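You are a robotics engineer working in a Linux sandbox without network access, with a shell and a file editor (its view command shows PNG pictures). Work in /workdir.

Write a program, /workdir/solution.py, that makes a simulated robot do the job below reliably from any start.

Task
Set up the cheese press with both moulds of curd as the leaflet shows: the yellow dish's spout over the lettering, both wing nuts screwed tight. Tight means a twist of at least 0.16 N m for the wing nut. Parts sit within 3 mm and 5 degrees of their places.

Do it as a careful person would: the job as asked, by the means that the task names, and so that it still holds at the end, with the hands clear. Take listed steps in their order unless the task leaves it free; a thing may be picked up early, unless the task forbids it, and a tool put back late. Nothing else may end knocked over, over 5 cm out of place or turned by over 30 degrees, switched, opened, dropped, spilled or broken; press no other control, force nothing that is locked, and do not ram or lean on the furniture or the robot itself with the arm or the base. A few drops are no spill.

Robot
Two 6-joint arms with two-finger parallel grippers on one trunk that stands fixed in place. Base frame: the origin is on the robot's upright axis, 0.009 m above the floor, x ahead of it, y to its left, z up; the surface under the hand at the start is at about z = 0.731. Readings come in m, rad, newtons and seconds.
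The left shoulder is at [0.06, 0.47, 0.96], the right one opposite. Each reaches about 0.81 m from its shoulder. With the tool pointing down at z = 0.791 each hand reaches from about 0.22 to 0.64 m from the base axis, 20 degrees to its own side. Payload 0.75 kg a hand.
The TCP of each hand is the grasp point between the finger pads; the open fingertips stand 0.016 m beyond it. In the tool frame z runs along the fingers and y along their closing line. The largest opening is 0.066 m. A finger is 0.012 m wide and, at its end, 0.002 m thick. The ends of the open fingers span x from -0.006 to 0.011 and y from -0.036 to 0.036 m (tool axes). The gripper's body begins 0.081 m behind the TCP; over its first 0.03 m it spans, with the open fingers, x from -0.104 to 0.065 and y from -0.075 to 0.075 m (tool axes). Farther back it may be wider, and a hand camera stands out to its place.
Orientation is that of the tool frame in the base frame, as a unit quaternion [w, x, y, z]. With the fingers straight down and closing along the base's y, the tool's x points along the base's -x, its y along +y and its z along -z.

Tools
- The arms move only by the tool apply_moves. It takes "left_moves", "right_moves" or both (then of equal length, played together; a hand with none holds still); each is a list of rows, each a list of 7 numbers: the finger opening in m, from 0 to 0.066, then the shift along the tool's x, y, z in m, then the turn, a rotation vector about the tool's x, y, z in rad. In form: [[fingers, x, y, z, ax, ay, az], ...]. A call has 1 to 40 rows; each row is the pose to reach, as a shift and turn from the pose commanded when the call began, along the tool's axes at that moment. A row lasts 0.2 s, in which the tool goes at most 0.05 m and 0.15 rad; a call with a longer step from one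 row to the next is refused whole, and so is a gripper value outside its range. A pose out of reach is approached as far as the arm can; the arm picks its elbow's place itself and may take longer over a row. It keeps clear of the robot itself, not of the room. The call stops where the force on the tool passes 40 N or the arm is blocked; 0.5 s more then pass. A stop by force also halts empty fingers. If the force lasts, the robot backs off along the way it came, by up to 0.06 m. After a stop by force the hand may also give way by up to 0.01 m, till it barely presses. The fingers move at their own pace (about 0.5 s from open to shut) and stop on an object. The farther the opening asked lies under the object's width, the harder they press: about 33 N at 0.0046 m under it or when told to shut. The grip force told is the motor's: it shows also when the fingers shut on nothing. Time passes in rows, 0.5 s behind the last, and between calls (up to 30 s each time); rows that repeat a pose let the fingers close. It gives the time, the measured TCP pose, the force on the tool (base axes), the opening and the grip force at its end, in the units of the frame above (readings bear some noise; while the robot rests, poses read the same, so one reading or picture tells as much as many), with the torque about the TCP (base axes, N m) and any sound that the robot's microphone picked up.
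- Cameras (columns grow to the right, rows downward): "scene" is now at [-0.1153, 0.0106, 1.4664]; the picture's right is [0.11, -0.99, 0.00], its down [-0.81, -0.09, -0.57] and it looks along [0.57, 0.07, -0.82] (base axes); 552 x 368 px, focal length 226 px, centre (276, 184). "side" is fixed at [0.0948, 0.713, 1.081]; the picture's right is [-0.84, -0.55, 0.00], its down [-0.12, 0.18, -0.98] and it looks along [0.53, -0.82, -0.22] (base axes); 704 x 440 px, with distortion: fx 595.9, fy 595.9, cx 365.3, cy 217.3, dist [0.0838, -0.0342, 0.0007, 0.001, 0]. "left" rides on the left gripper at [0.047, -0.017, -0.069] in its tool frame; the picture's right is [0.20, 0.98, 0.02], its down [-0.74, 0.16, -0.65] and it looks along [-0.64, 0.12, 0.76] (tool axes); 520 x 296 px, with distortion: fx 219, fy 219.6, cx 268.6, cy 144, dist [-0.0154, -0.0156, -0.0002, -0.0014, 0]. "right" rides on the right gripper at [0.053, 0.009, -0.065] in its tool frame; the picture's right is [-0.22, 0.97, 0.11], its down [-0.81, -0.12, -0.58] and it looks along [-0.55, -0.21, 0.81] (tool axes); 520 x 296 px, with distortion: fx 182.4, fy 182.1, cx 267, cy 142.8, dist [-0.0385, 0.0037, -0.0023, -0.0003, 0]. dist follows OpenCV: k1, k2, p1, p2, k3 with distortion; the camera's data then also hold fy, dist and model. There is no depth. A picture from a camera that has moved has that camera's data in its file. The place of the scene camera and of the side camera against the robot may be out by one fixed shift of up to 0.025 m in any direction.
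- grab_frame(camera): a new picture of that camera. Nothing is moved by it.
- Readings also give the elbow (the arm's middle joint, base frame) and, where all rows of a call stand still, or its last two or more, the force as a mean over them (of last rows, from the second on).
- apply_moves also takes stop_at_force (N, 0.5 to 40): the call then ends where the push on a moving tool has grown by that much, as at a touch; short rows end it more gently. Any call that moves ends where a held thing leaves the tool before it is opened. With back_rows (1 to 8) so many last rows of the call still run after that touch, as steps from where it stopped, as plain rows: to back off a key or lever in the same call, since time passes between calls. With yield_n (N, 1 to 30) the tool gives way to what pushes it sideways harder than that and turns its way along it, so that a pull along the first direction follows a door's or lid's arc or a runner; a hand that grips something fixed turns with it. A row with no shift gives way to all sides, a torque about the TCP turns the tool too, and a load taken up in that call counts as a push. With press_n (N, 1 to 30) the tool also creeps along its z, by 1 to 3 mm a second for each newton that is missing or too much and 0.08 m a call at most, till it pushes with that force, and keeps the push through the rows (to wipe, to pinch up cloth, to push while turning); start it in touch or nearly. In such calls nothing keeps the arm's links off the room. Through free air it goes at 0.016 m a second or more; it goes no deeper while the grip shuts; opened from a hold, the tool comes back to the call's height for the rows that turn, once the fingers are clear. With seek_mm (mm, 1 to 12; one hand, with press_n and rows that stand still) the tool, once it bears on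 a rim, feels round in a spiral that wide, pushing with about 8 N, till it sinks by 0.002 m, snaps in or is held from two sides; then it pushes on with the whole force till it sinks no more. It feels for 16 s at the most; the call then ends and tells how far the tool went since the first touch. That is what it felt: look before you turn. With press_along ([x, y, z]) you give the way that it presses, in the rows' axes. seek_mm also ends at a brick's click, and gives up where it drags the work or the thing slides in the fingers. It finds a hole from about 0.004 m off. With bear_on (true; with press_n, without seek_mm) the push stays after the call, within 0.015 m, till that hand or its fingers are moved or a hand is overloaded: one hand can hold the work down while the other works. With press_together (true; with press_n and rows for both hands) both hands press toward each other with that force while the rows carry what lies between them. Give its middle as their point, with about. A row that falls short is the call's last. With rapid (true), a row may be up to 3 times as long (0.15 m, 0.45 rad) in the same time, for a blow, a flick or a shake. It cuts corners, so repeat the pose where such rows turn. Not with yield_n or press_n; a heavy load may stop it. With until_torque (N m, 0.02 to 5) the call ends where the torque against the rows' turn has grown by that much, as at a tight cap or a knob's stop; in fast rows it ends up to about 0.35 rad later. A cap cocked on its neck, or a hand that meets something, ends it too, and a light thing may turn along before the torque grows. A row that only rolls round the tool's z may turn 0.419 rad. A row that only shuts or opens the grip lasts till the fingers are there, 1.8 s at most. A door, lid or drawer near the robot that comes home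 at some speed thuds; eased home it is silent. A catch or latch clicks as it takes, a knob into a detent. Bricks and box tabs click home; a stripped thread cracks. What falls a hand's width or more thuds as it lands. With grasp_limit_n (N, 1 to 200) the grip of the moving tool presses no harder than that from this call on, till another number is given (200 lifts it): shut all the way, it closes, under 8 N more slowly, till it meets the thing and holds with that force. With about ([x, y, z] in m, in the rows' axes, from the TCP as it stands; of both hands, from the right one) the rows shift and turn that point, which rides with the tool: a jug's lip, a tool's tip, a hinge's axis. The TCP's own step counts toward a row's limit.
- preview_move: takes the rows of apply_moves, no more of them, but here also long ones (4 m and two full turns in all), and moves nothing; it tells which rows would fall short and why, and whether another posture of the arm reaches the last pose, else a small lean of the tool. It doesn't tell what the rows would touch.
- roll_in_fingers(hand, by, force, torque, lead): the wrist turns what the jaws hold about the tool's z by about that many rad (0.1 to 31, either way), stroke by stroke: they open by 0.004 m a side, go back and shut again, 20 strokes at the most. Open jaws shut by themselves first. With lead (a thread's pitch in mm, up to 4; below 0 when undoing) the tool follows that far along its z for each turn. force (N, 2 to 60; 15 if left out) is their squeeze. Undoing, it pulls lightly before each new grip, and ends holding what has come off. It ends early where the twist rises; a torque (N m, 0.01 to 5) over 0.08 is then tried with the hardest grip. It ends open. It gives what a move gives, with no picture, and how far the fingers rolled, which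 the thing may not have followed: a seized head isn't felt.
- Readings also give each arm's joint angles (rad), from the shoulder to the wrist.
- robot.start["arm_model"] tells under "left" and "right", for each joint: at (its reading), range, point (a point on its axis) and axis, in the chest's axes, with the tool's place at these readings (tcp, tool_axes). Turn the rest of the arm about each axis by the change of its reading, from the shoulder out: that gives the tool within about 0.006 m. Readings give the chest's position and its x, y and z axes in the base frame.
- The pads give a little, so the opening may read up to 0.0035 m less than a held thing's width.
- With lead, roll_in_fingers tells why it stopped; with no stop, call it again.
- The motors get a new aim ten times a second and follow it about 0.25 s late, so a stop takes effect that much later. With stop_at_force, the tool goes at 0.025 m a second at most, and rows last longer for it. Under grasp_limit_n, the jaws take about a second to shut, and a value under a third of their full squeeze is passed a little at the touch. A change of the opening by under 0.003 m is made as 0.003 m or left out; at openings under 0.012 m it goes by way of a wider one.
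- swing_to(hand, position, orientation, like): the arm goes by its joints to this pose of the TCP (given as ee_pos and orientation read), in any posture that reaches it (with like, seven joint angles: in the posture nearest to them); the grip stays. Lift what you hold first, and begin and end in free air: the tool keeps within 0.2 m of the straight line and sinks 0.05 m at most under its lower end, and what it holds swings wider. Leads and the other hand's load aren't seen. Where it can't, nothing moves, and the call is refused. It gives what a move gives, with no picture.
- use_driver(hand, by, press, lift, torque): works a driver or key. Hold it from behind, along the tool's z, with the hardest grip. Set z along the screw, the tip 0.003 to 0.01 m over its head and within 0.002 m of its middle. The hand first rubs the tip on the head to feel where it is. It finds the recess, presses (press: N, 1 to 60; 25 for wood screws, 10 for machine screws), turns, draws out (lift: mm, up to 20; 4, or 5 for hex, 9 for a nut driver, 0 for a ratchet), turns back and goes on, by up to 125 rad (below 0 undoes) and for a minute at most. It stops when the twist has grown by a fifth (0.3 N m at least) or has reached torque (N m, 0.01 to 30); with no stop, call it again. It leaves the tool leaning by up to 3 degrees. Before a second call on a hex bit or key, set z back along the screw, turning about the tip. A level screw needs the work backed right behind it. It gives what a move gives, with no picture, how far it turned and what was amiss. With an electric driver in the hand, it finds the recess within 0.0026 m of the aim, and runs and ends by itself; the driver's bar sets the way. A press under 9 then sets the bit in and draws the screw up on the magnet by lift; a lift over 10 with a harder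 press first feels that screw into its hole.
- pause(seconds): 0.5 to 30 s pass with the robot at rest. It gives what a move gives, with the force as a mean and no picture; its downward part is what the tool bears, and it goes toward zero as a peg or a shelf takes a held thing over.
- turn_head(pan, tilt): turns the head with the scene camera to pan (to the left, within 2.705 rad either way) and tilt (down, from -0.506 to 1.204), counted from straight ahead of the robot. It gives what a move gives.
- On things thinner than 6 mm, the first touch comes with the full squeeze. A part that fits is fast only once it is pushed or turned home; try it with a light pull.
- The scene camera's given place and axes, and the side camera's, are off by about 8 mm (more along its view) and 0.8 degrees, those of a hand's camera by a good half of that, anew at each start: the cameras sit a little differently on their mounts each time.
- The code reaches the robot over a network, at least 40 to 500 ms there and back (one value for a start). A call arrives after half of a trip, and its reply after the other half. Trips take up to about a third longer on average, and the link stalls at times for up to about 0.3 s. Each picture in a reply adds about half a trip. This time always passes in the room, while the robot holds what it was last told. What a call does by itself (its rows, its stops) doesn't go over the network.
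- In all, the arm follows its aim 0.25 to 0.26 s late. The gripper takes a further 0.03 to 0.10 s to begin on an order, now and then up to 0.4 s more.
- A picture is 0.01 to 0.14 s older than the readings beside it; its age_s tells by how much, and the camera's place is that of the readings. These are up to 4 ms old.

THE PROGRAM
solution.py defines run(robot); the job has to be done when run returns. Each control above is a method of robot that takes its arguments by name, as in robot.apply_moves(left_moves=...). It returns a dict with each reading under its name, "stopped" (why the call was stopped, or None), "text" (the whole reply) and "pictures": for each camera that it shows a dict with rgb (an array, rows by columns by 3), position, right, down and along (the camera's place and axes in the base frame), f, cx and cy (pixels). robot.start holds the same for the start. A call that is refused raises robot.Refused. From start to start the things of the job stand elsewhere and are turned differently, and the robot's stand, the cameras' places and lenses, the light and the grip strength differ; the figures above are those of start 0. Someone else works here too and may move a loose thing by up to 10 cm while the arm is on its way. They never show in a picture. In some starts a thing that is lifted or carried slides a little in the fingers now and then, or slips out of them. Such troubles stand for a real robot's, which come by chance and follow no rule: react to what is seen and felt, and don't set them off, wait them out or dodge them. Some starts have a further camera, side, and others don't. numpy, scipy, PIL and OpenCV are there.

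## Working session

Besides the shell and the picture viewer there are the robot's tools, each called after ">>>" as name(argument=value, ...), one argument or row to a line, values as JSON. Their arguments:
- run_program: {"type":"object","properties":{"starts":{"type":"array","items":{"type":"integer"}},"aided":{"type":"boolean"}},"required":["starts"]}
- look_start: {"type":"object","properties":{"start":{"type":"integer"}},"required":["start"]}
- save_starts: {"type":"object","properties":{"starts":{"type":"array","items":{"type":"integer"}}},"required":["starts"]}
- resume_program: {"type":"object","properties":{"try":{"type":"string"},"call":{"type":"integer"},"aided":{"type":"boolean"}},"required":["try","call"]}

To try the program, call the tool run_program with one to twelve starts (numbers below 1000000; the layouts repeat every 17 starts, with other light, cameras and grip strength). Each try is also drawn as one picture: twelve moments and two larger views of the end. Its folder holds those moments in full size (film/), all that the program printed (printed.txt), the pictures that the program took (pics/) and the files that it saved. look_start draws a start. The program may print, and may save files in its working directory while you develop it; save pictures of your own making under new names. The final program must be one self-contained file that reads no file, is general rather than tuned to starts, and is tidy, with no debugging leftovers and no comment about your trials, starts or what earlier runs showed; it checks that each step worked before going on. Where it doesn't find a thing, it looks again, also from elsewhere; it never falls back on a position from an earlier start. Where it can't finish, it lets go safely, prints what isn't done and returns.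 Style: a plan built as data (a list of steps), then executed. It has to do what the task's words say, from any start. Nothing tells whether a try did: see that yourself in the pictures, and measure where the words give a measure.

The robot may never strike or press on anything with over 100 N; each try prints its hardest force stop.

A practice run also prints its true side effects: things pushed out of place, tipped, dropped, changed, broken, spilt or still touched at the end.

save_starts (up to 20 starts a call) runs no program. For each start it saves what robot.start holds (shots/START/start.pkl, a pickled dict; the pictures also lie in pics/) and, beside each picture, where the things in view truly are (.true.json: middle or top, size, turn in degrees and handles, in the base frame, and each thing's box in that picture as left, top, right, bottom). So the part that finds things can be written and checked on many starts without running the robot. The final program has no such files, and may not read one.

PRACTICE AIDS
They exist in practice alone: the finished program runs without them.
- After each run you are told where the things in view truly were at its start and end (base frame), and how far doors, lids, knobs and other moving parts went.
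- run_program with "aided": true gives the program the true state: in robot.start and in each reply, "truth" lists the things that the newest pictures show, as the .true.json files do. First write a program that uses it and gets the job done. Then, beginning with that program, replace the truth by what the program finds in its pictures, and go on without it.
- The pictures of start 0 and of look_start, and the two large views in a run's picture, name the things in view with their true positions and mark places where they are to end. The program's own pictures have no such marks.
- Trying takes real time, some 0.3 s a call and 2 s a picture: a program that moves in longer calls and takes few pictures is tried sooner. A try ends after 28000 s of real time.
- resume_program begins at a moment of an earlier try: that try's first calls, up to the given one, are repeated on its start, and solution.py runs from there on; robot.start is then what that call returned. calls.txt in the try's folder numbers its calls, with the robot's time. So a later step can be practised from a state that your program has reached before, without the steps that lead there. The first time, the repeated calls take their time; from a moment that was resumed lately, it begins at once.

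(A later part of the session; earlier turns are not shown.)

```bash
cd /workdir && ls && wc -l src/* && ls runs | tail -20
```

```text
build.py
exp
pics
runs
shots
solution.py
src
start0
tmp
   221 src/00_geometry.py
   260 src/10_shapes.py
   306 src/20_vision.py
   320 src/30_scene.py
   107 src/35_swarm.py
   146 src/40_arm.py
   283 src/45_planning.py
   137 src/50_eyes.py
   241 src/60_handling.py
   126 src/62_searching.py
   125 src/65_screwing.py
    90 src/70_job.py
  2362 total
032_start32
032_start33
032_start34
032_start35
032_start36
032_start37
032_start38
032_start39
033_start40
033_start41
033_start42
033_start43
033_start44
033_start45
034_start40
034_start41
034_start42
034_start43
034_start44
034_start45
```

```bash
cd /workdir && cat src/70_job.py src/60_handling.py
```

```text
# ------------------------------------------------------------------------ job

ATTEMPTS = 12
LEFT, MIDDLE, RIGHT = -1, 0, 1


@dataclass(frozen=True)
class Step:
    words: str
    action: str
    place: tuple = ()


def build_plan():
    def on_both_sides(words, action, kind):
        return [Step(words.format(name), action, (kind, side))
                for name, side in (("left", LEFT), ("right", RIGHT))]

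    return [
        Step("find the press and its parts", "survey"),
        Step("put the dish on the base, spout over the lettering", "seat", ("dish", MIDDLE)),
        *on_both_sides("stand the {} mould in the dish", "seat", "mould"),
        *on_both_sides("put a follower on the {} curd", "seat", "follower"),
        Step("lower the beam over the studs", "seat", ("beam", MIDDLE)),
        *on_both_sides("put a wing nut on the {} stud", "seat", "nut"),
        *on_both_sides("screw the {} wing nut tight", "tighten", "nut"),
        Step("take the hands away", "withdraw"),
    ]


class Job:
    """Executes a plan; an action returns only after it has seen or felt that it worked."""

    def __init__(self, robot):
        machine = Machine(robot)
        self.eyes = Eyes(machine, [Arm(machine, side) for side in SIDES])
        self.hands = self.searcher = None
        self.done, self.failures = set(), Counter()
        self.setbacks = 0    # since the last step that worked

    def survey(self):
        if self.hands is None:
            views = self.eyes.survey(pan=-0.1 + 0.25 * np.sin(2 * self.setbacks))
            self.hands = Hands(self.eyes)
            self.searcher = Searcher(self.hands)
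            self.searcher.read_lettering(views)

    def seat(self, kind, side):
        self.searcher.take_stock(thorough=self.setbacks > 0)
        self.hands.fit(kind, side)

    def tighten(self, kind, side):
        self.searcher.take_stock(thorough=self.setbacks > 0)
        Spanner(self.hands, self.hands.scene.seated[kind, side]).tighten()

    def withdraw(self):
        self.hands.park_both()

    def pending(self, plan):
        return [step for step in plan if step not in self.done
                or step.place and step.place not in self.hands.scene.seated]

    def attempt(self, step):
        try:
            getattr(self, step.action)(*step.place)
        except (Setback, ValueError, cv2.error) as setback:
            print(f"Could not {step.words}: {setback}.")
            self.failures[step] += 1
            self.setbacks += 1
            if self.hands:
                self.hands.recover()
        else:
            self.done.add(step)
            self.setbacks = 0

    def execute(self, plan):
        while (steps := self.pending(plan)) and self.failures[steps[0]] < ATTEMPTS:
            self.attempt(steps[0])
        if steps and self.hands:
            with suppress(Setback):
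                self.withdraw()
        return steps


def run(robot):
    undone = Job(robot).execute(build_plan())
    if undone:
        print("Not done:", "; ".join(step.words for step in undone))
    else:
        print("The press is set up and both wing nuts are tight.")
# ------------------------------------------------------------------- handling

# Where each kind belongs, in millimetres of the kind that guides it: distance from the middle,
# height at rest, height at which the guide begins, and the heights under which all of its foot
# is seen when it has entered and when it rests.
SEATS = {
    "dish": ("base", 0, DECK, RAIL_TOP, 39, 37.8),
    "mould": ("dish", RING_X, DISH_FLOOR, RING_TOP, 8.3, 8),
    "follower": ("mould", 0, CURD_TOP, MOULD_TOP, 67, 58),
    "beam": ("base", 0, DECK + DISH_FLOOR + CURD_TOP + FOLLOWER_TOP, STUD_TOP, 172, 144.5),
    "nut": ("base", STUD_X, STUD_TOP - 5, STUD_TOP, 172.6, 172.6),
}


class Seat:
    """One place on the press; side is -1 on the left, 1 on the right and 0 in the middle."""

    def __init__(self, scene, kind, side):
        guide, x, self.rest, self.entry, self.entered, self.rested = SEATS[kind]
        self.guide = scene.seated.get((guide, side)) or scene.seated[guide, 0]
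        self.kind, self.x = kind, side * x
        self.rise = max(HOVER, (self.entry - self.rest + 20) * MM)

    def point(self, height):
        return self.guide.spot(self.x, 0, height)

    def goals(self):
        turns = np.arange(0, 180, 15) * DEG if self.kind == "nut" else [0]
        return [pose(righted(self.guide.T) @ rz(turn), self.point(self.rest)) for turn in turns]

    def turn(self, part):
        """How far the part has yet to turn about the upright."""
        period = KEYED.get(self.kind)
        return wrap(heading(self.guide.T) - heading(part.T), period) if period else 0.0

    def pose(self, part, height):
        return pose(rz(self.turn(part)) @ righted(part.T), self.point(height))

    def miss(self, part):
        return norm((part.at - self.point(self.rest))[:2]) + 0.1 * abs(self.turn(part))

    def height(self, part):
        return self.guide.local(part.world(part.shape.foot))[:, 2].max() / MM

    def holds(self, part):
        play = self.rested - self.rest + 2.5
        return self.rest - 6 < self.height(part) < self.rested and self.miss(part) < play * MM

    def settle(self, part):
        """Take the height and level of a seated part from its seat."""
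        relative = inv(self.guide.T) @ part.T
        place = np.array([self.x, 0, self.rest]) * MM * part.gauge.scale
        place[:2] += np.clip(relative[:2, 3] - place[:2], -1.2 * MM, 1.2 * MM)
        part.T = self.guide.T @ pose(righted(relative), place)


class Hands:
    """Takes parts up and puts them in their seats."""

    def __init__(self, eyes):
        self.eyes, self.scene, self.arms = eyes, eyes.scene, eyes.arms
        self.planner = Planner(self.scene, self.arms)

    def go(self, arm, q):
        if np.abs(arm.q - q).max() > 0.03:
            arm.travel(self.planner.route(arm, q))

    def park(self, arm):
        self.go(arm, station(arm, *PARK))

    def park_both(self):
        with suppress(Setback):
            self.park(self.arms[1])
        for arm in self.arms:
            self.park(arm)

    def look_at(self, arm, target, distances, cost):
        arm.opening = OPEN
        self.go(arm, self.planner.viewpoint(arm, target, distances, cost))
        return self.eyes.view(arm)

    def observe(self, arm, part, seat):
        """Bring the other hand's camera to where this one works; give the arms that see it."""
        helper, target = self.planner.other(arm), seat.point(seat.entry + 8)
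        if part.kind == "beam":
            target = max((seat.guide.spot(x, 0, seat.entry) for x in (-STUD_X, STUD_X)),
                         key=lambda stud: stud @ arm.T[:3, 0])
        with suppress(Setback):
            self.look_at(helper, target, (0.13, 0.17, 0.22, 0.3),
                         self.eyes.doubt(arm, helper, part, seat.guide))
            return [arm, helper]
        return [arm]

    def pick(self, part, move):
        arm, relative = move.arm, inv(part.T) @ move.tool
        self.park(self.planner.other(arm))
        arm.opening = move.grasp.opening
        self.go(arm, arm.joints(shifted(move.tool, HOVER * move.lead)))
        for height in (0.55 * HOVER, 0):
            before = part.T
            if self.eyes.locate(arm, part, RESTING) < 0.4:
                part.T = before
                self.scene.lose(part)
                raise Setback(f"the {part.kind} is no longer where it was")
            if norm(part.at - before[:3, 3]) > 0.01:
                raise Setback(f"the {part.kind} has shifted")
            arm.reach(shifted(part.T @ relative, height * move.lead))
        width = arm.grip(0)
        if width < MM or not -7 * MM < width - move.grasp.width < 9 * MM:
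            raise Setback(f"the fingers missed the {part.kind}")
        arm.load, arm.hold = part, inv(arm.T) @ part.T
        arm.rise(HOVER, self.planner.way_out(arm))
        self.check_hold(arm)

    def check_hold(self, arm):
        """See how the load sits in the fingers, where it may have slid or swung."""
        part, tool = arm.load, arm.T
        guesses = [shifted(turned(part.T, rot(tool[:3, 1] * angle * DEG), apply(tool, PAD)),
                           -slide * MM * UP)
                   for angle, slide in ((0, 5), (10, 0), (-10, 0), (0, 10), (22, 3), (-22, 3))]
        if self.eyes.locate(arm, part, GRIPPED, guesses) < 0.3:
            part.T = tool @ arm.hold
            raise Setback(f"cannot see the {part.kind} in the fingers")
        arm.hold = inv(tool) @ part.T

    def watch(self, watchers):
        """Place the first arm's load against the press."""
        arm, part = watchers[0], watchers[0].load
        if self.eyes.inspect(watchers, part) < 0.5:
            self.check_hold(arm)
            self.eyes.inspect(watchers, part)

    def carry(self, arm, goals, rise):
        """Bring the load over the easiest of these poses, and give that pose."""
        grasp = Grasp(inv(arm.hold), arm.stance().width)
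        _, tool = self.planner.hold(arm, grasp, arm.load, goals, rise)
        if tool is None:
            raise Setback(f"the {arm.load.kind} sits too awkwardly in the fingers")
        goal = tool @ arm.hold
        self.go(arm, arm.joints(shifted(tool, rise * UP)))
        self.check_hold(arm)
        return goal

    def release(self, arm, rise):
        arm.load = None
        arm.grip(arm.stance().width + 0.014)
        arm.rise(rise)

    def set_down(self, arm, spots):
        spot = self.carry(arm, spots, HOVER)
        arm.feel_down(shifted(spot, -2 * MM * UP) @ inv(arm.hold), 3 * MM)
        self.release(arm, HOVER)

    def enter(self, watchers, seat, sway):
        """Line the load up over its seat and ease it in; tell whether it has entered."""
        arm, part = watchers[0], watchers[0].load
        for _ in range(3):
            arm.reach(seat.pose(part, seat.entry + 5) @ inv(arm.hold), 2 * MM)
            self.watch(watchers)
            if seat.miss(part) < 2.5 * MM:
                break
        arm.feel_down(seat.pose(part, seat.entry - 8) @ inv(arm.hold), 0.5 * MM, sway)
        self.watch(watchers)
        return seat.height(part) < seat.entered

    def insert(self, arm, seat):
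        part = arm.load
        self.carry(arm, seat.goals(), seat.rise)
        arm.glide(seat.pose(part, seat.entry + 14) @ inv(arm.hold), 0.005)
        watchers = self.observe(arm, part, seat)
        for sway in np.array([1, 1.5, 2.2] * 2) * MM:
            self.watch(watchers)
            if self.enter(watchers, seat, sway):
                break
            arm.glide(shifted(arm.T, 0.012 * UP), 0.004)
        else:
            raise Setback(f"the {part.kind} does not go in")
        if seat.entry - seat.rest > 8:
            arm.feel_down(seat.pose(part, seat.rest - 3) @ inv(arm.hold), 1.5 * MM, 0.5 * MM)
        self.release(arm, HOVER)
        self.check_seat(watchers, part, seat)

    def check_seat(self, watchers, part, seat):
        """Accept a part that is seen in its seat, or that looks no worse when placed there."""
        seen, found = self.eyes.inspect(watchers, part), part.T
        if seen < 0.35 or not seat.holds(part):
            part.T = seat.pose(part, seat.rest)
            if self.eyes.inspect(watchers, part) < max(seen - 0.01, 0.35) or not seat.holds(part):
                part.T = found
                raise Setback(f"the {part.kind} does not sit right")
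        seat.settle(part)

    def fit(self, kind, side):
        """Move a loose part of this kind to its seat, by way of a resting place if need be."""
        scene, seat = self.scene, Seat(self.scene, kind, side)
        if not scene.loose(kind):
            raise Setback(f"cannot find a {kind}")
        part = max(scene.loose(kind), key=lambda part: (
            seat.miss(part) < 0.04, side * scene.base.local(part.at)[0]))
        for _ in range(4):
            move = self.planner.transfer(part, seat.goals(), seat.rise)
            self.pick(part, move)
            if move.stopover is None:
                self.insert(move.arm, seat)
                scene.seated[kind, side] = part
                self.planner.tried.clear()
                return
            self.set_down(move.arm, [move.stopover])
        raise Setback(f"found no good grasp on the {kind}")

    def set_aside(self, arm):
        arm.rise(HOVER)
        with suppress(Setback):
            self.park(self.planner.other(arm))
        self.set_down(arm, self.planner.resting_places(arm.load))

    def lower(self, arm):
        """Let the load down onto whatever is under it."""
        gap, tool = self.planner.clearance(arm), arm.T
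        with suppress(Setback):
            while gap(arm.joints(shifted(tool, -3 * MM * UP))) > 0:
                tool = shifted(tool, -3 * MM * UP)
        with suppress(Setback):
            arm.glide(tool, 0.004, free=False)
        self.release(arm, HOVER)

    def recover(self):
        """Leave both hands empty and in free air after a setback."""
        for arm in self.arms:
            for put_away in (self.set_aside, self.set_aside, self.lower):
                with suppress(Setback):
                    if arm.load and arm.grip(0) < MM:
                        self.scene.lose(arm.load)
                        arm.load = None
                    if arm.load:
                        put_away(arm)
            with suppress(Setback):
                if arm.opening == 0:
                    self.release(arm, HOVER)
                elif self.planner.clearance(arm)(arm.q) < 0.01:
                    arm.rise(HOVER)
```

```bash
cd /workdir && python build.py exp/harness.py exp/full.py && cp -r src tmp/src_bak4 && cat src/00_geometry.py src/10_shapes.py
```

```text
2494 lines
"""Set up the cheese press: dish, two moulds, two followers, beam, two wing nuts.

The robot photographs the table, fits edge models of the parts to the pictures and
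calibrates both arms against them. Then it builds the plan as a list of steps and
executes it, looking before each grasp and checking the outcome of each step.
Poses are 4 x 4 matrices in the base frame; lengths are in metres unless marked MM.
"""
from collections import Counter
from contextlib import suppress
from copy import copy
from dataclasses import dataclass, replace
from functools import cached_property
from itertools import islice, product

import cv2
import numpy as np
from numpy.linalg import inv
from scipy.ndimage import uniform_filter1d
from scipy.spatial.distance import cdist
from scipy.spatial.transform import Rotation

MM = 1e-3
DEG = np.pi / 180
UP = np.array([0.0, 0.0, 1.0])


class Setback(Exception):
    """Something did not work out; the step may be tried again."""


class Stopped(Setback):
    """The robot ended a move early."""


# ------------------------------------------------------------------ geometry

def rot(vector):
    return cv2.Rodrigues(np.array(vector, float))[0]


def rotvec(R):
    return Rotation.from_matrix(R).as_rotvec()


def rx(angle):
    return rot([angle, 0, 0])


def ry(angle):
    return rot([0, angle, 0])


def rz(angle):
    return rot([0, 0, angle])


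def norm(vectors):
    return np.linalg.norm(vectors, axis=-1)


def unit(vector):
    return np.asarray(vector, float) / max(norm(vector), 1e-12)


def wrap(angle, period=2 * np.pi):
    return (angle + period / 2) % period - period / 2


def pose(R=None, at=(0, 0, 0)):
    T = np.eye(4)
    if R is not None:
        T[:3, :3] = R
    T[:3, 3] = at
    return T


def apply(T, points):
    return np.asarray(points) @ T[:3, :3].T + T[:3, 3]


def shifted(T, shift):
    return pose(T[:3, :3], T[:3, 3] + shift)


def turned(T, R, pivot):
    return pose(R, pivot - R @ pivot) @ T


def twist(start, end):
    """Shift and rotation vector, in base axes, that take one pose to another."""
    return np.r_[end[:3, 3] - start[:3, 3], rotvec(end[:3, :3] @ start[:3, :3].T)]


def twisted(T, change):
    return pose(rot(change[3:]) @ T[:3, :3], T[:3, 3] + change[:3])


def line(start, end, shift, turn):
    """Even steps from one pose to another, none longer than this shift and turn."""
    change = twist(start, end)
    count = int(max(norm(change[:3]) / shift, norm(change[3:]) / turn)) + 1
    return [twisted(start, change * (index + 1) / count) for index in range(count)]


def heading(T):
    return np.arctan2(T[1, 0], T[0, 0])


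def tilt(T):
    return np.arccos(np.clip(T[2, 2], -1, 1))


def righted(T):
    """The rotation of a pose after the least turn that stands its z upright."""
    return rot(unit(np.cross(T[:3, 2], UP)) * tilt(T)) @ T[:3, :3]


# ---------------------------------------------------------------- kinematics

SIDES = {"left": 1.0, "right": -1.0}
UPPER_ARM = np.array([0.06, 0.0, 0.3])
FOREARM, HAND = 0.3, 0.1998
JOINT_LOW = np.array([-2.0, -1.0, 0.33, -2.4, 0.18, -3.0])
JOINT_HIGH = np.array([2.0, 1.25, 2.8, 2.4, 2.17, 3.0])
FINGERS_DOWN = ry(np.pi)
OPEN = 0.066


def leeway(q):
    """How far joint readings stay from the limits of their use; negative if beyond."""
    return np.nan_to_num(np.minimum(q - JOINT_LOW, JOINT_HIGH - q).min(-1), nan=-1)


class Linkage:
    """One arm's kinematics, as its motors read it and as it truly stands.

    The errors are six joint offsets, the shift (3) and tilt (2) of the shoulder,
    and the shift (3) and turn (3) of the fingers against the wrist.
    """

    SPREAD = np.r_[0.02, 0.008, 0.012, 0.05, 0.03, 0.05, [0.002] * 3, [0.004] * 2,
                   [0.001] * 3, [0.006] * 3]
    size = len(SPREAD)

    def __init__(self, side):
        self.shoulder = np.array([0.06, 0.47 * SIDES[side], 0.96])
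        self.signs = np.array([-SIDES[side], 1, 1, -SIDES[side], 1, -SIDES[side]])
        self.errors = np.zeros(self.size)

    def nudge(self, change):
        self.errors = self.errors + change

    def chain(self, q):
        """Joint axes, a point on each of them, and the tool's pose."""
        waist = rz(q[0])
        elbow = self.shoulder + waist @ ry(q[1]) @ UPPER_ARM
        forearm = waist @ ry(q[1] + q[2]) @ rz(q[3])
        wrist = elbow + FOREARM * forearm[:, 2]
        tool = forearm @ ry(q[4]) @ rz(q[5])
        axes = np.array([UP, waist[:, 1], waist[:, 1], forearm[:, 2], forearm[:, 1], tool[:, 2]])
        points = np.array([self.shoulder, self.shoulder, elbow, wrist, wrist, wrist])
        return axes, points, pose(tool, wrist + HAND * tool[:, 2])

    def read_pose(self, q):
        return self.chain(q)[2]

    def seat(self):
        leaning = turned(np.eye(4), rot([*self.errors[9:11], 0]), self.shoulder)
        return shifted(leaning, self.errors[6:9])

    def flange(self):
        return pose(rot(self.errors[14:]), self.errors[11:14])

    def true_pose(self, q, reading=None):
        """The tool's pose; the pose reading, if given, refines the coarser joint readings."""
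        T = self.seat() @ self.read_pose(q + self.errors[:6])
        if reading is not None:
            T = T @ inv(self.read_pose(q)) @ reading
        return T @ self.flange()

    def sensitivity(self, q, point):
        """How a frame that rides on the tool at this point moves with each error."""
        axes, points, tool = self.chain(q + self.errors[:6])

        def turns(axes, pivots):
            return np.c_[np.cross(axes, point - pivots), axes]

        def slides(axes):
            return np.c_[axes, 0 * axes]

        return np.vstack([turns(axes, points), slides(np.eye(3)),
                          turns(np.eye(3)[:2], self.shoulder), slides(tool[:3, :3].T),
                          turns(tool[:3, :3].T, tool[:3, 3])]).T

    def solve(self, T):
        """Joint readings that truly put the tool at each pose; NaN where none reach it."""
        T = inv(self.seat()) @ T @ inv(self.flange())
        x, y, z = (T[..., :3, 3] - HAND * T[..., :3, 2] - self.shoulder).T
        reach, upper = np.sqrt(x * x + y * y + z * z), norm(UPPER_ARM)
        cosine = (reach ** 2 - upper ** 2 - FOREARM ** 2) / (2 * upper * FOREARM)
        elbow = np.arccos(np.where(np.abs(cosine) < 1, cosine, np.nan))
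        pitch = np.arccos(z / reach) - np.arcsin(FOREARM * np.sin(elbow) / reach)
        waist, bend = np.arctan2(y, x), np.arctan2(UPPER_ARM[0], UPPER_ARM[2])
        ahead, left, up = (T[..., row, :3].T for row in range(3))
        ahead, left = (np.cos(waist) * ahead + np.sin(waist) * left,
                       np.cos(waist) * left - np.sin(waist) * ahead)
        ahead, up = (np.cos(pitch + elbow) * ahead - np.sin(pitch + elbow) * up,
                     np.cos(pitch + elbow) * up + np.sin(pitch + elbow) * ahead)
        q = [waist, pitch - bend, elbow + bend, np.arctan2(left[2], ahead[2]),
             np.arccos(np.clip(up[2], -1, 1)), np.arctan2(up[1], -up[0])]
        return np.array(q).T - self.errors[:6]

    def bearing(self, point):
        return np.arctan2(point[1] - self.shoulder[1], point[0] - self.shoulder[0])

    def reaching(self, point, lean=0.0, roll=0.0, aside=0.0):
        """Tool pose at a point, leaning outward and aside, and rolled about itself."""
        return pose(rz(self.bearing(point)) @ ry(-lean) @ rx(aside) @ rz(roll) @ FINGERS_DOWN,
                    point)


# -------------------------------------------------------------------- shapes

class Shape:
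    """A part at full size: solids that hide and collide, and edges that show in pictures.

    The builder methods take millimetres.
    """

    def __init__(self, spacing):
        self.spacing = spacing
        self.points, self.tangents = np.zeros((0, 3)), np.zeros((0, 3))
        self.flanks = np.zeros((0, 6))
        self.solids = []

    def add_edge(self, points, tangents):
        self.points = np.vstack([self.points, points * MM])
        self.tangents = np.vstack([self.tangents, tangents * MM])

    def steps(self, length, least=1):
        count = max(least, round(length / self.spacing))
        return (np.arange(count) + 0.5) / count

    def lines(self, *corners):
        corners = np.array(corners, float)
        for start, end in zip(corners, corners[1:]):
            t = self.steps(norm(end - start))[:, None]
            self.add_edge(start + t * (end - start), np.ones_like(t) * (end - start) / len(t))
        return self

    def frame(self, x, y, z):
        return self.lines((-x, -y, z), (x, -y, z), (x, y, z), (-x, y, z), (-x, -y, z))

    def circle(self, x, z, radius):
        a = 2 * np.pi * self.steps(2 * np.pi * radius, 12)
        self.add_edge(np.c_[x + radius * np.cos(a), radius * np.sin(a), z + 0 * a],
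                      np.c_[-np.sin(a), np.cos(a), 0 * a] * 2 * np.pi * radius / len(a))
        return self

    def flank(self, x, low, high, radius, top_radius=None):
        """The two outlines of an upright cylinder, which depend on where it is seen from."""
        t = self.steps(high - low, 3)
        radii = radius + t * ((top_radius or radius) - radius)
        rows = np.c_[x + 0 * t, 0 * t, low + t * (high - low), radii, (high - low) / len(t) + 0 * t]
        for side in (-1, 1):
            self.flanks = np.vstack([self.flanks, np.c_[rows * MM, side + 0 * t]])
        return self

    def block(self, low, high, hollow=False, round_=False):
        low, high = np.array(low) * MM, np.array(high) * MM
        self.solids.append(((low + high) / 2, (high - low) / 2, hollow, round_))
        return self

    def rod(self, x, low, high, radius, hollow=False):
        return self.block((x - radius, -radius, low), (x + radius, radius, high), hollow, True)

    def brick(self, x, y, low, high):
        for corner in ((-x, -y), (x, -y), (x, y), (-x, y)):
            self.lines((*corner, low), (*corner, high))
        return self.block((-x, -y, low), (x, y, high)).frame(x, y, low).frame(x, y, high)

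    @cached_property
    def radius(self):
        return norm(self.points).max()

    @cached_property
    def middle(self):
        return UP * self.points[:, 2].max() / 2

    @cached_property
    def foot(self):
        return self.points[self.points[:, 2] < 3 * MM] * (1, 1, 0)

    def edges(self, eye):
        centre, radius, step, side = self.flanks[:, :3], *self.flanks[:, 3:].T
        toward = eye[:2] - centre[:, :2]
        outside = norm(toward) > radius
        a = (np.arctan2(toward[:, 1], toward[:, 0])
             + side * np.arccos(radius / np.maximum(norm(toward), radius)))
        points = centre + radius[:, None] * np.c_[np.cos(a), np.sin(a), 0 * a]
        return (np.vstack([self.points, points]),
                np.vstack([self.tangents, np.outer(step * outside, UP)]))

    @cached_property
    def aspect_table(self):
        table = np.zeros((24, 13, 3, 96), np.float32)
        for azimuth, polar in np.ndindex(24, 13):
            way = rz(azimuth * 15 * DEG) @ ry(polar * 15 * DEG) @ UP
            points, tangents = self.edges(eye := self.middle + 0.3 * way)
            lengths = np.cumsum(norm(np.cross(tangents, way)) * (self.thickness(eye, points) < 0.8 * MM))
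            chosen = np.searchsorted(lengths, lengths[-1] * (np.arange(48) + 0.5) / 48)
            table[azimuth, polar] = np.r_[points[chosen] - self.middle, tangents[chosen]].T
        return table

    def aspects(self, eyes):
        """For eyes at these offsets from the middle: columns of edge points in sight, then tangents."""
        angles = np.arctan2(eyes[:, 1], eyes[:, 0]), np.arctan2(norm(eyes[:, :2]), eyes[:, 2])
        return self.aspect_table[tuple(np.rint(np.array(angles) / (15 * DEG)).astype(int))]

    def thickness(self, eye, points):
        """Length of solid on each line of sight."""
        rays = points - eye + 1e-12
        flat = (rays[:, :2] ** 2).sum(1)
        total = np.zeros(len(points))
        for centre, half, hollow, round_ in self.solids:
            origin = eye - centre
            ends = (-half - origin) / rays, (half - origin) / rays
            enter, leave = np.minimum(*ends).max(1), np.maximum(*ends).min(1)
            if round_:
                middle = -rays[:, :2] @ origin[:2] / flat
                chord = middle ** 2 - (origin[:2] @ origin[:2] - half[0] ** 2) / flat
                chord = np.sqrt(np.maximum(chord, 0))
                enter, leave = np.maximum(enter, middle - chord), np.minimum(leave, middle + chord)
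            inside = np.maximum(np.minimum(leave, 1) - np.maximum(enter, 0), 0)
            total += -inside if hollow else inside
        return total * norm(rays)

    def distance(self, points):
        """Signed distance of points from the solid."""
        total = np.full(len(points), np.inf)
        for centre, half, hollow, round_ in self.solids:
            gaps = np.abs(points - centre) - half
            if round_:
                gaps = np.c_[norm(points[:, :2] - centre[:2]) - half[0], gaps[:, 2]]
            if hollow:
                gaps[:, -1] = centre[2] - half[2] - points[:, 2]
            distance = norm(np.maximum(gaps, 0)) + np.minimum(gaps.max(1), 0)
            total = np.maximum(total, -distance) if hollow else np.minimum(total, distance)
        return total


BOARD = (450, 149.6, 12)
DECK, RAIL_TOP, STUD_X, STUD_TOP = 35, 38.5, 108.1, 174
DISH_FLOOR, RING_TOP, RING_X = 6, 9, 42.5
CURD_TOP, MOULD_TOP, FOLLOWER_TOP, BEAM_TOP, HUB_TOP = 49.6, 69.9, 50, 19.5, 10.8


def base_shape():
    shape = Shape(5).brick(129.6, 64.4, 3.1, 33.8)
    for x in (-STUD_X, STUD_X):
        shape.rod(x, 33.8, STUD_TOP, 3.8).flank(x, 42, STUD_TOP - 3, 3.8)
        shape.circle(x, STUD_TOP, 3.1).circle(x, 39.3, 7.2)
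    return shape


def dish_shape():
    shape = Shape(5).brick(84.7, 42.4, 0, 22.8).frame(81.3, 38.9, 22.8)
    shape.block((-81.3, -38.9, DISH_FLOOR), (81.3, 38.9, 22.8), hollow=True)
    for side in (-1, 1):
        for radius, hollow in ((33.2, False), (30.2, True)):
            shape.rod(side * RING_X, DISH_FLOOR, RING_TOP, radius, hollow)
            shape.circle(side * RING_X, DISH_FLOOR, radius)
        shape.lines((side * 11, -72, 16.4), (side * 11, -43, 16.4))
    return shape.block((-11, -72, 4), (11, -42.4, 16.4)).lines((-11, -72, 6.8), (11, -72, 6.8))


def mould_shape():
    shape = Shape(5).rod(0, 0, 69, 28.9).rod(0, CURD_TOP, 69, 27.4, hollow=True)
    shape.circle(0, 0, 28.6).flank(0, 0, 67, 28.95).circle(0, CURD_TOP, 26.6)
    return shape.circle(0, MOULD_TOP, 29.9).circle(0, 69.2, 27.4)


def follower_shape():
    shape = Shape(4).rod(0, 0, 12.8, 25.7).rod(0, 12.8, FOLLOWER_TOP, 12.6)
    shape.circle(0, 1.9, 25.7).circle(0, 12.8, 25.7).flank(0, 2, 12.8, 25.7).circle(0, 18.1, 12.8)
    return shape.circle(0, FOLLOWER_TOP, 12.1).flank(0, 18, FOLLOWER_TOP, 12.7)


def beam_shape():
    shape = Shape(4).brick(128, 15.8, 0, BEAM_TOP)
    for x in (-STUD_X, STUD_X):
        shape.rod(x, 0, BEAM_TOP, 4.85, hollow=True).circle(x, BEAM_TOP, 4.85)
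    return shape


def nut_shape():
    shape = Shape(2.5).rod(0, 0, 4, 9.4).rod(0, 4, HUB_TOP, 8.8).rod(0, 0, HUB_TOP, 3.8, True)
    shape.circle(0, 0, 9.8).circle(0, HUB_TOP, 8.8).circle(0, HUB_TOP, 3.8)
    wing = ((10.6, 1), (24.7, 11.4), (25.8, 18), (23.7, 23.4), (16, 23.4), (8, 11.6))
    for side in (-1, 1):
        for x, z in ((12, 9), (16.5, 13), (21, 18)):
            shape.block((side * x - 4, -1.6, z - 5), (side * x + 4, 1.6, z + 5))
        for y in (-1.6, 1.6):
            shape.lines(*[(side * x, y, z) for x, z in wing])
    return shape.flank(0, 0, HUB_TOP, 9.8, 8.8)


SHAPES = {
    "board": Shape(10).block(-np.array(BOARD), (*BOARD[:2], 0)).frame(*BOARD[:2], 0),
    "base": base_shape(), "dish": dish_shape(), "mould": mould_shape(),
    "follower": follower_shape(), "beam": beam_shape(), "nut": nut_shape(),
    "leaflet": Shape(10).block((-210, -152, -170), (210, 152, 0)).frame(210, 152, 0),
    "finger": Shape(3).lines((8.2, 2.4, 16), (15.5, 18, -20))
                      .lines((8.2, 0, 16), (-1.4, 0, 16), (-21.4, 5.4, -40)),
}

# Cross-sections of one finger in tool axes: z, least x, greatest x, inner y, outer y.
FINGER = MM * np.array([
    (16, -1.5, 8.2, 0, 2.4), (-20, -14.3, 16, 3.5, 18), (-30, -18, 18.5, 4.5, 22.5),
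    (-42, -22, 25, 5.6, 27), (-50, -25, 28, 6.4, 28), (-58, -26, 27, 7, 28),
    (-66, -20, 19, 8, 30), (-82, -20, 19, 8, 36)])


class Gauge:
    """The size of this press against the shapes, common to all of its parts."""

    size = 1

    def __init__(self, scale):
        self.scale = scale

    def nudge(self, change):
        self.scale += change[0]


class Body:
    """Something whose pose is estimated."""

    size = 6

    def __init__(self, T):
        self.T = T

    @property
    def at(self):
        return self.T[:3, 3]

    def nudge(self, change):
        self.T = twisted(self.T, change)


class Part(Body):
    def __init__(self, kind, T, gauge):
        super().__init__(T)
        self.kind, self.shape, self.gauge = kind, SHAPES[kind], gauge

    @property
    def middle(self):
        return self.world(self.shape.middle)

    @property
    def toppled(self):
        return tilt(self.T) > 45 * DEG

    def posed(self, T):
        return Part(self.kind, T, self.gauge)

    def local(self, points):
        return apply(inv(self.T), points) / self.gauge.scale

    def world(self, points):
        return apply(self.T, np.asarray(points) * self.gauge.scale)

    def distance(self, points):
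        return self.shape.distance(self.local(points)) * self.gauge.scale

    def spot(self, x, y, z):
        """The point at these millimetres of the shape."""
        return self.world(np.array([x, y, z]) * MM)
```

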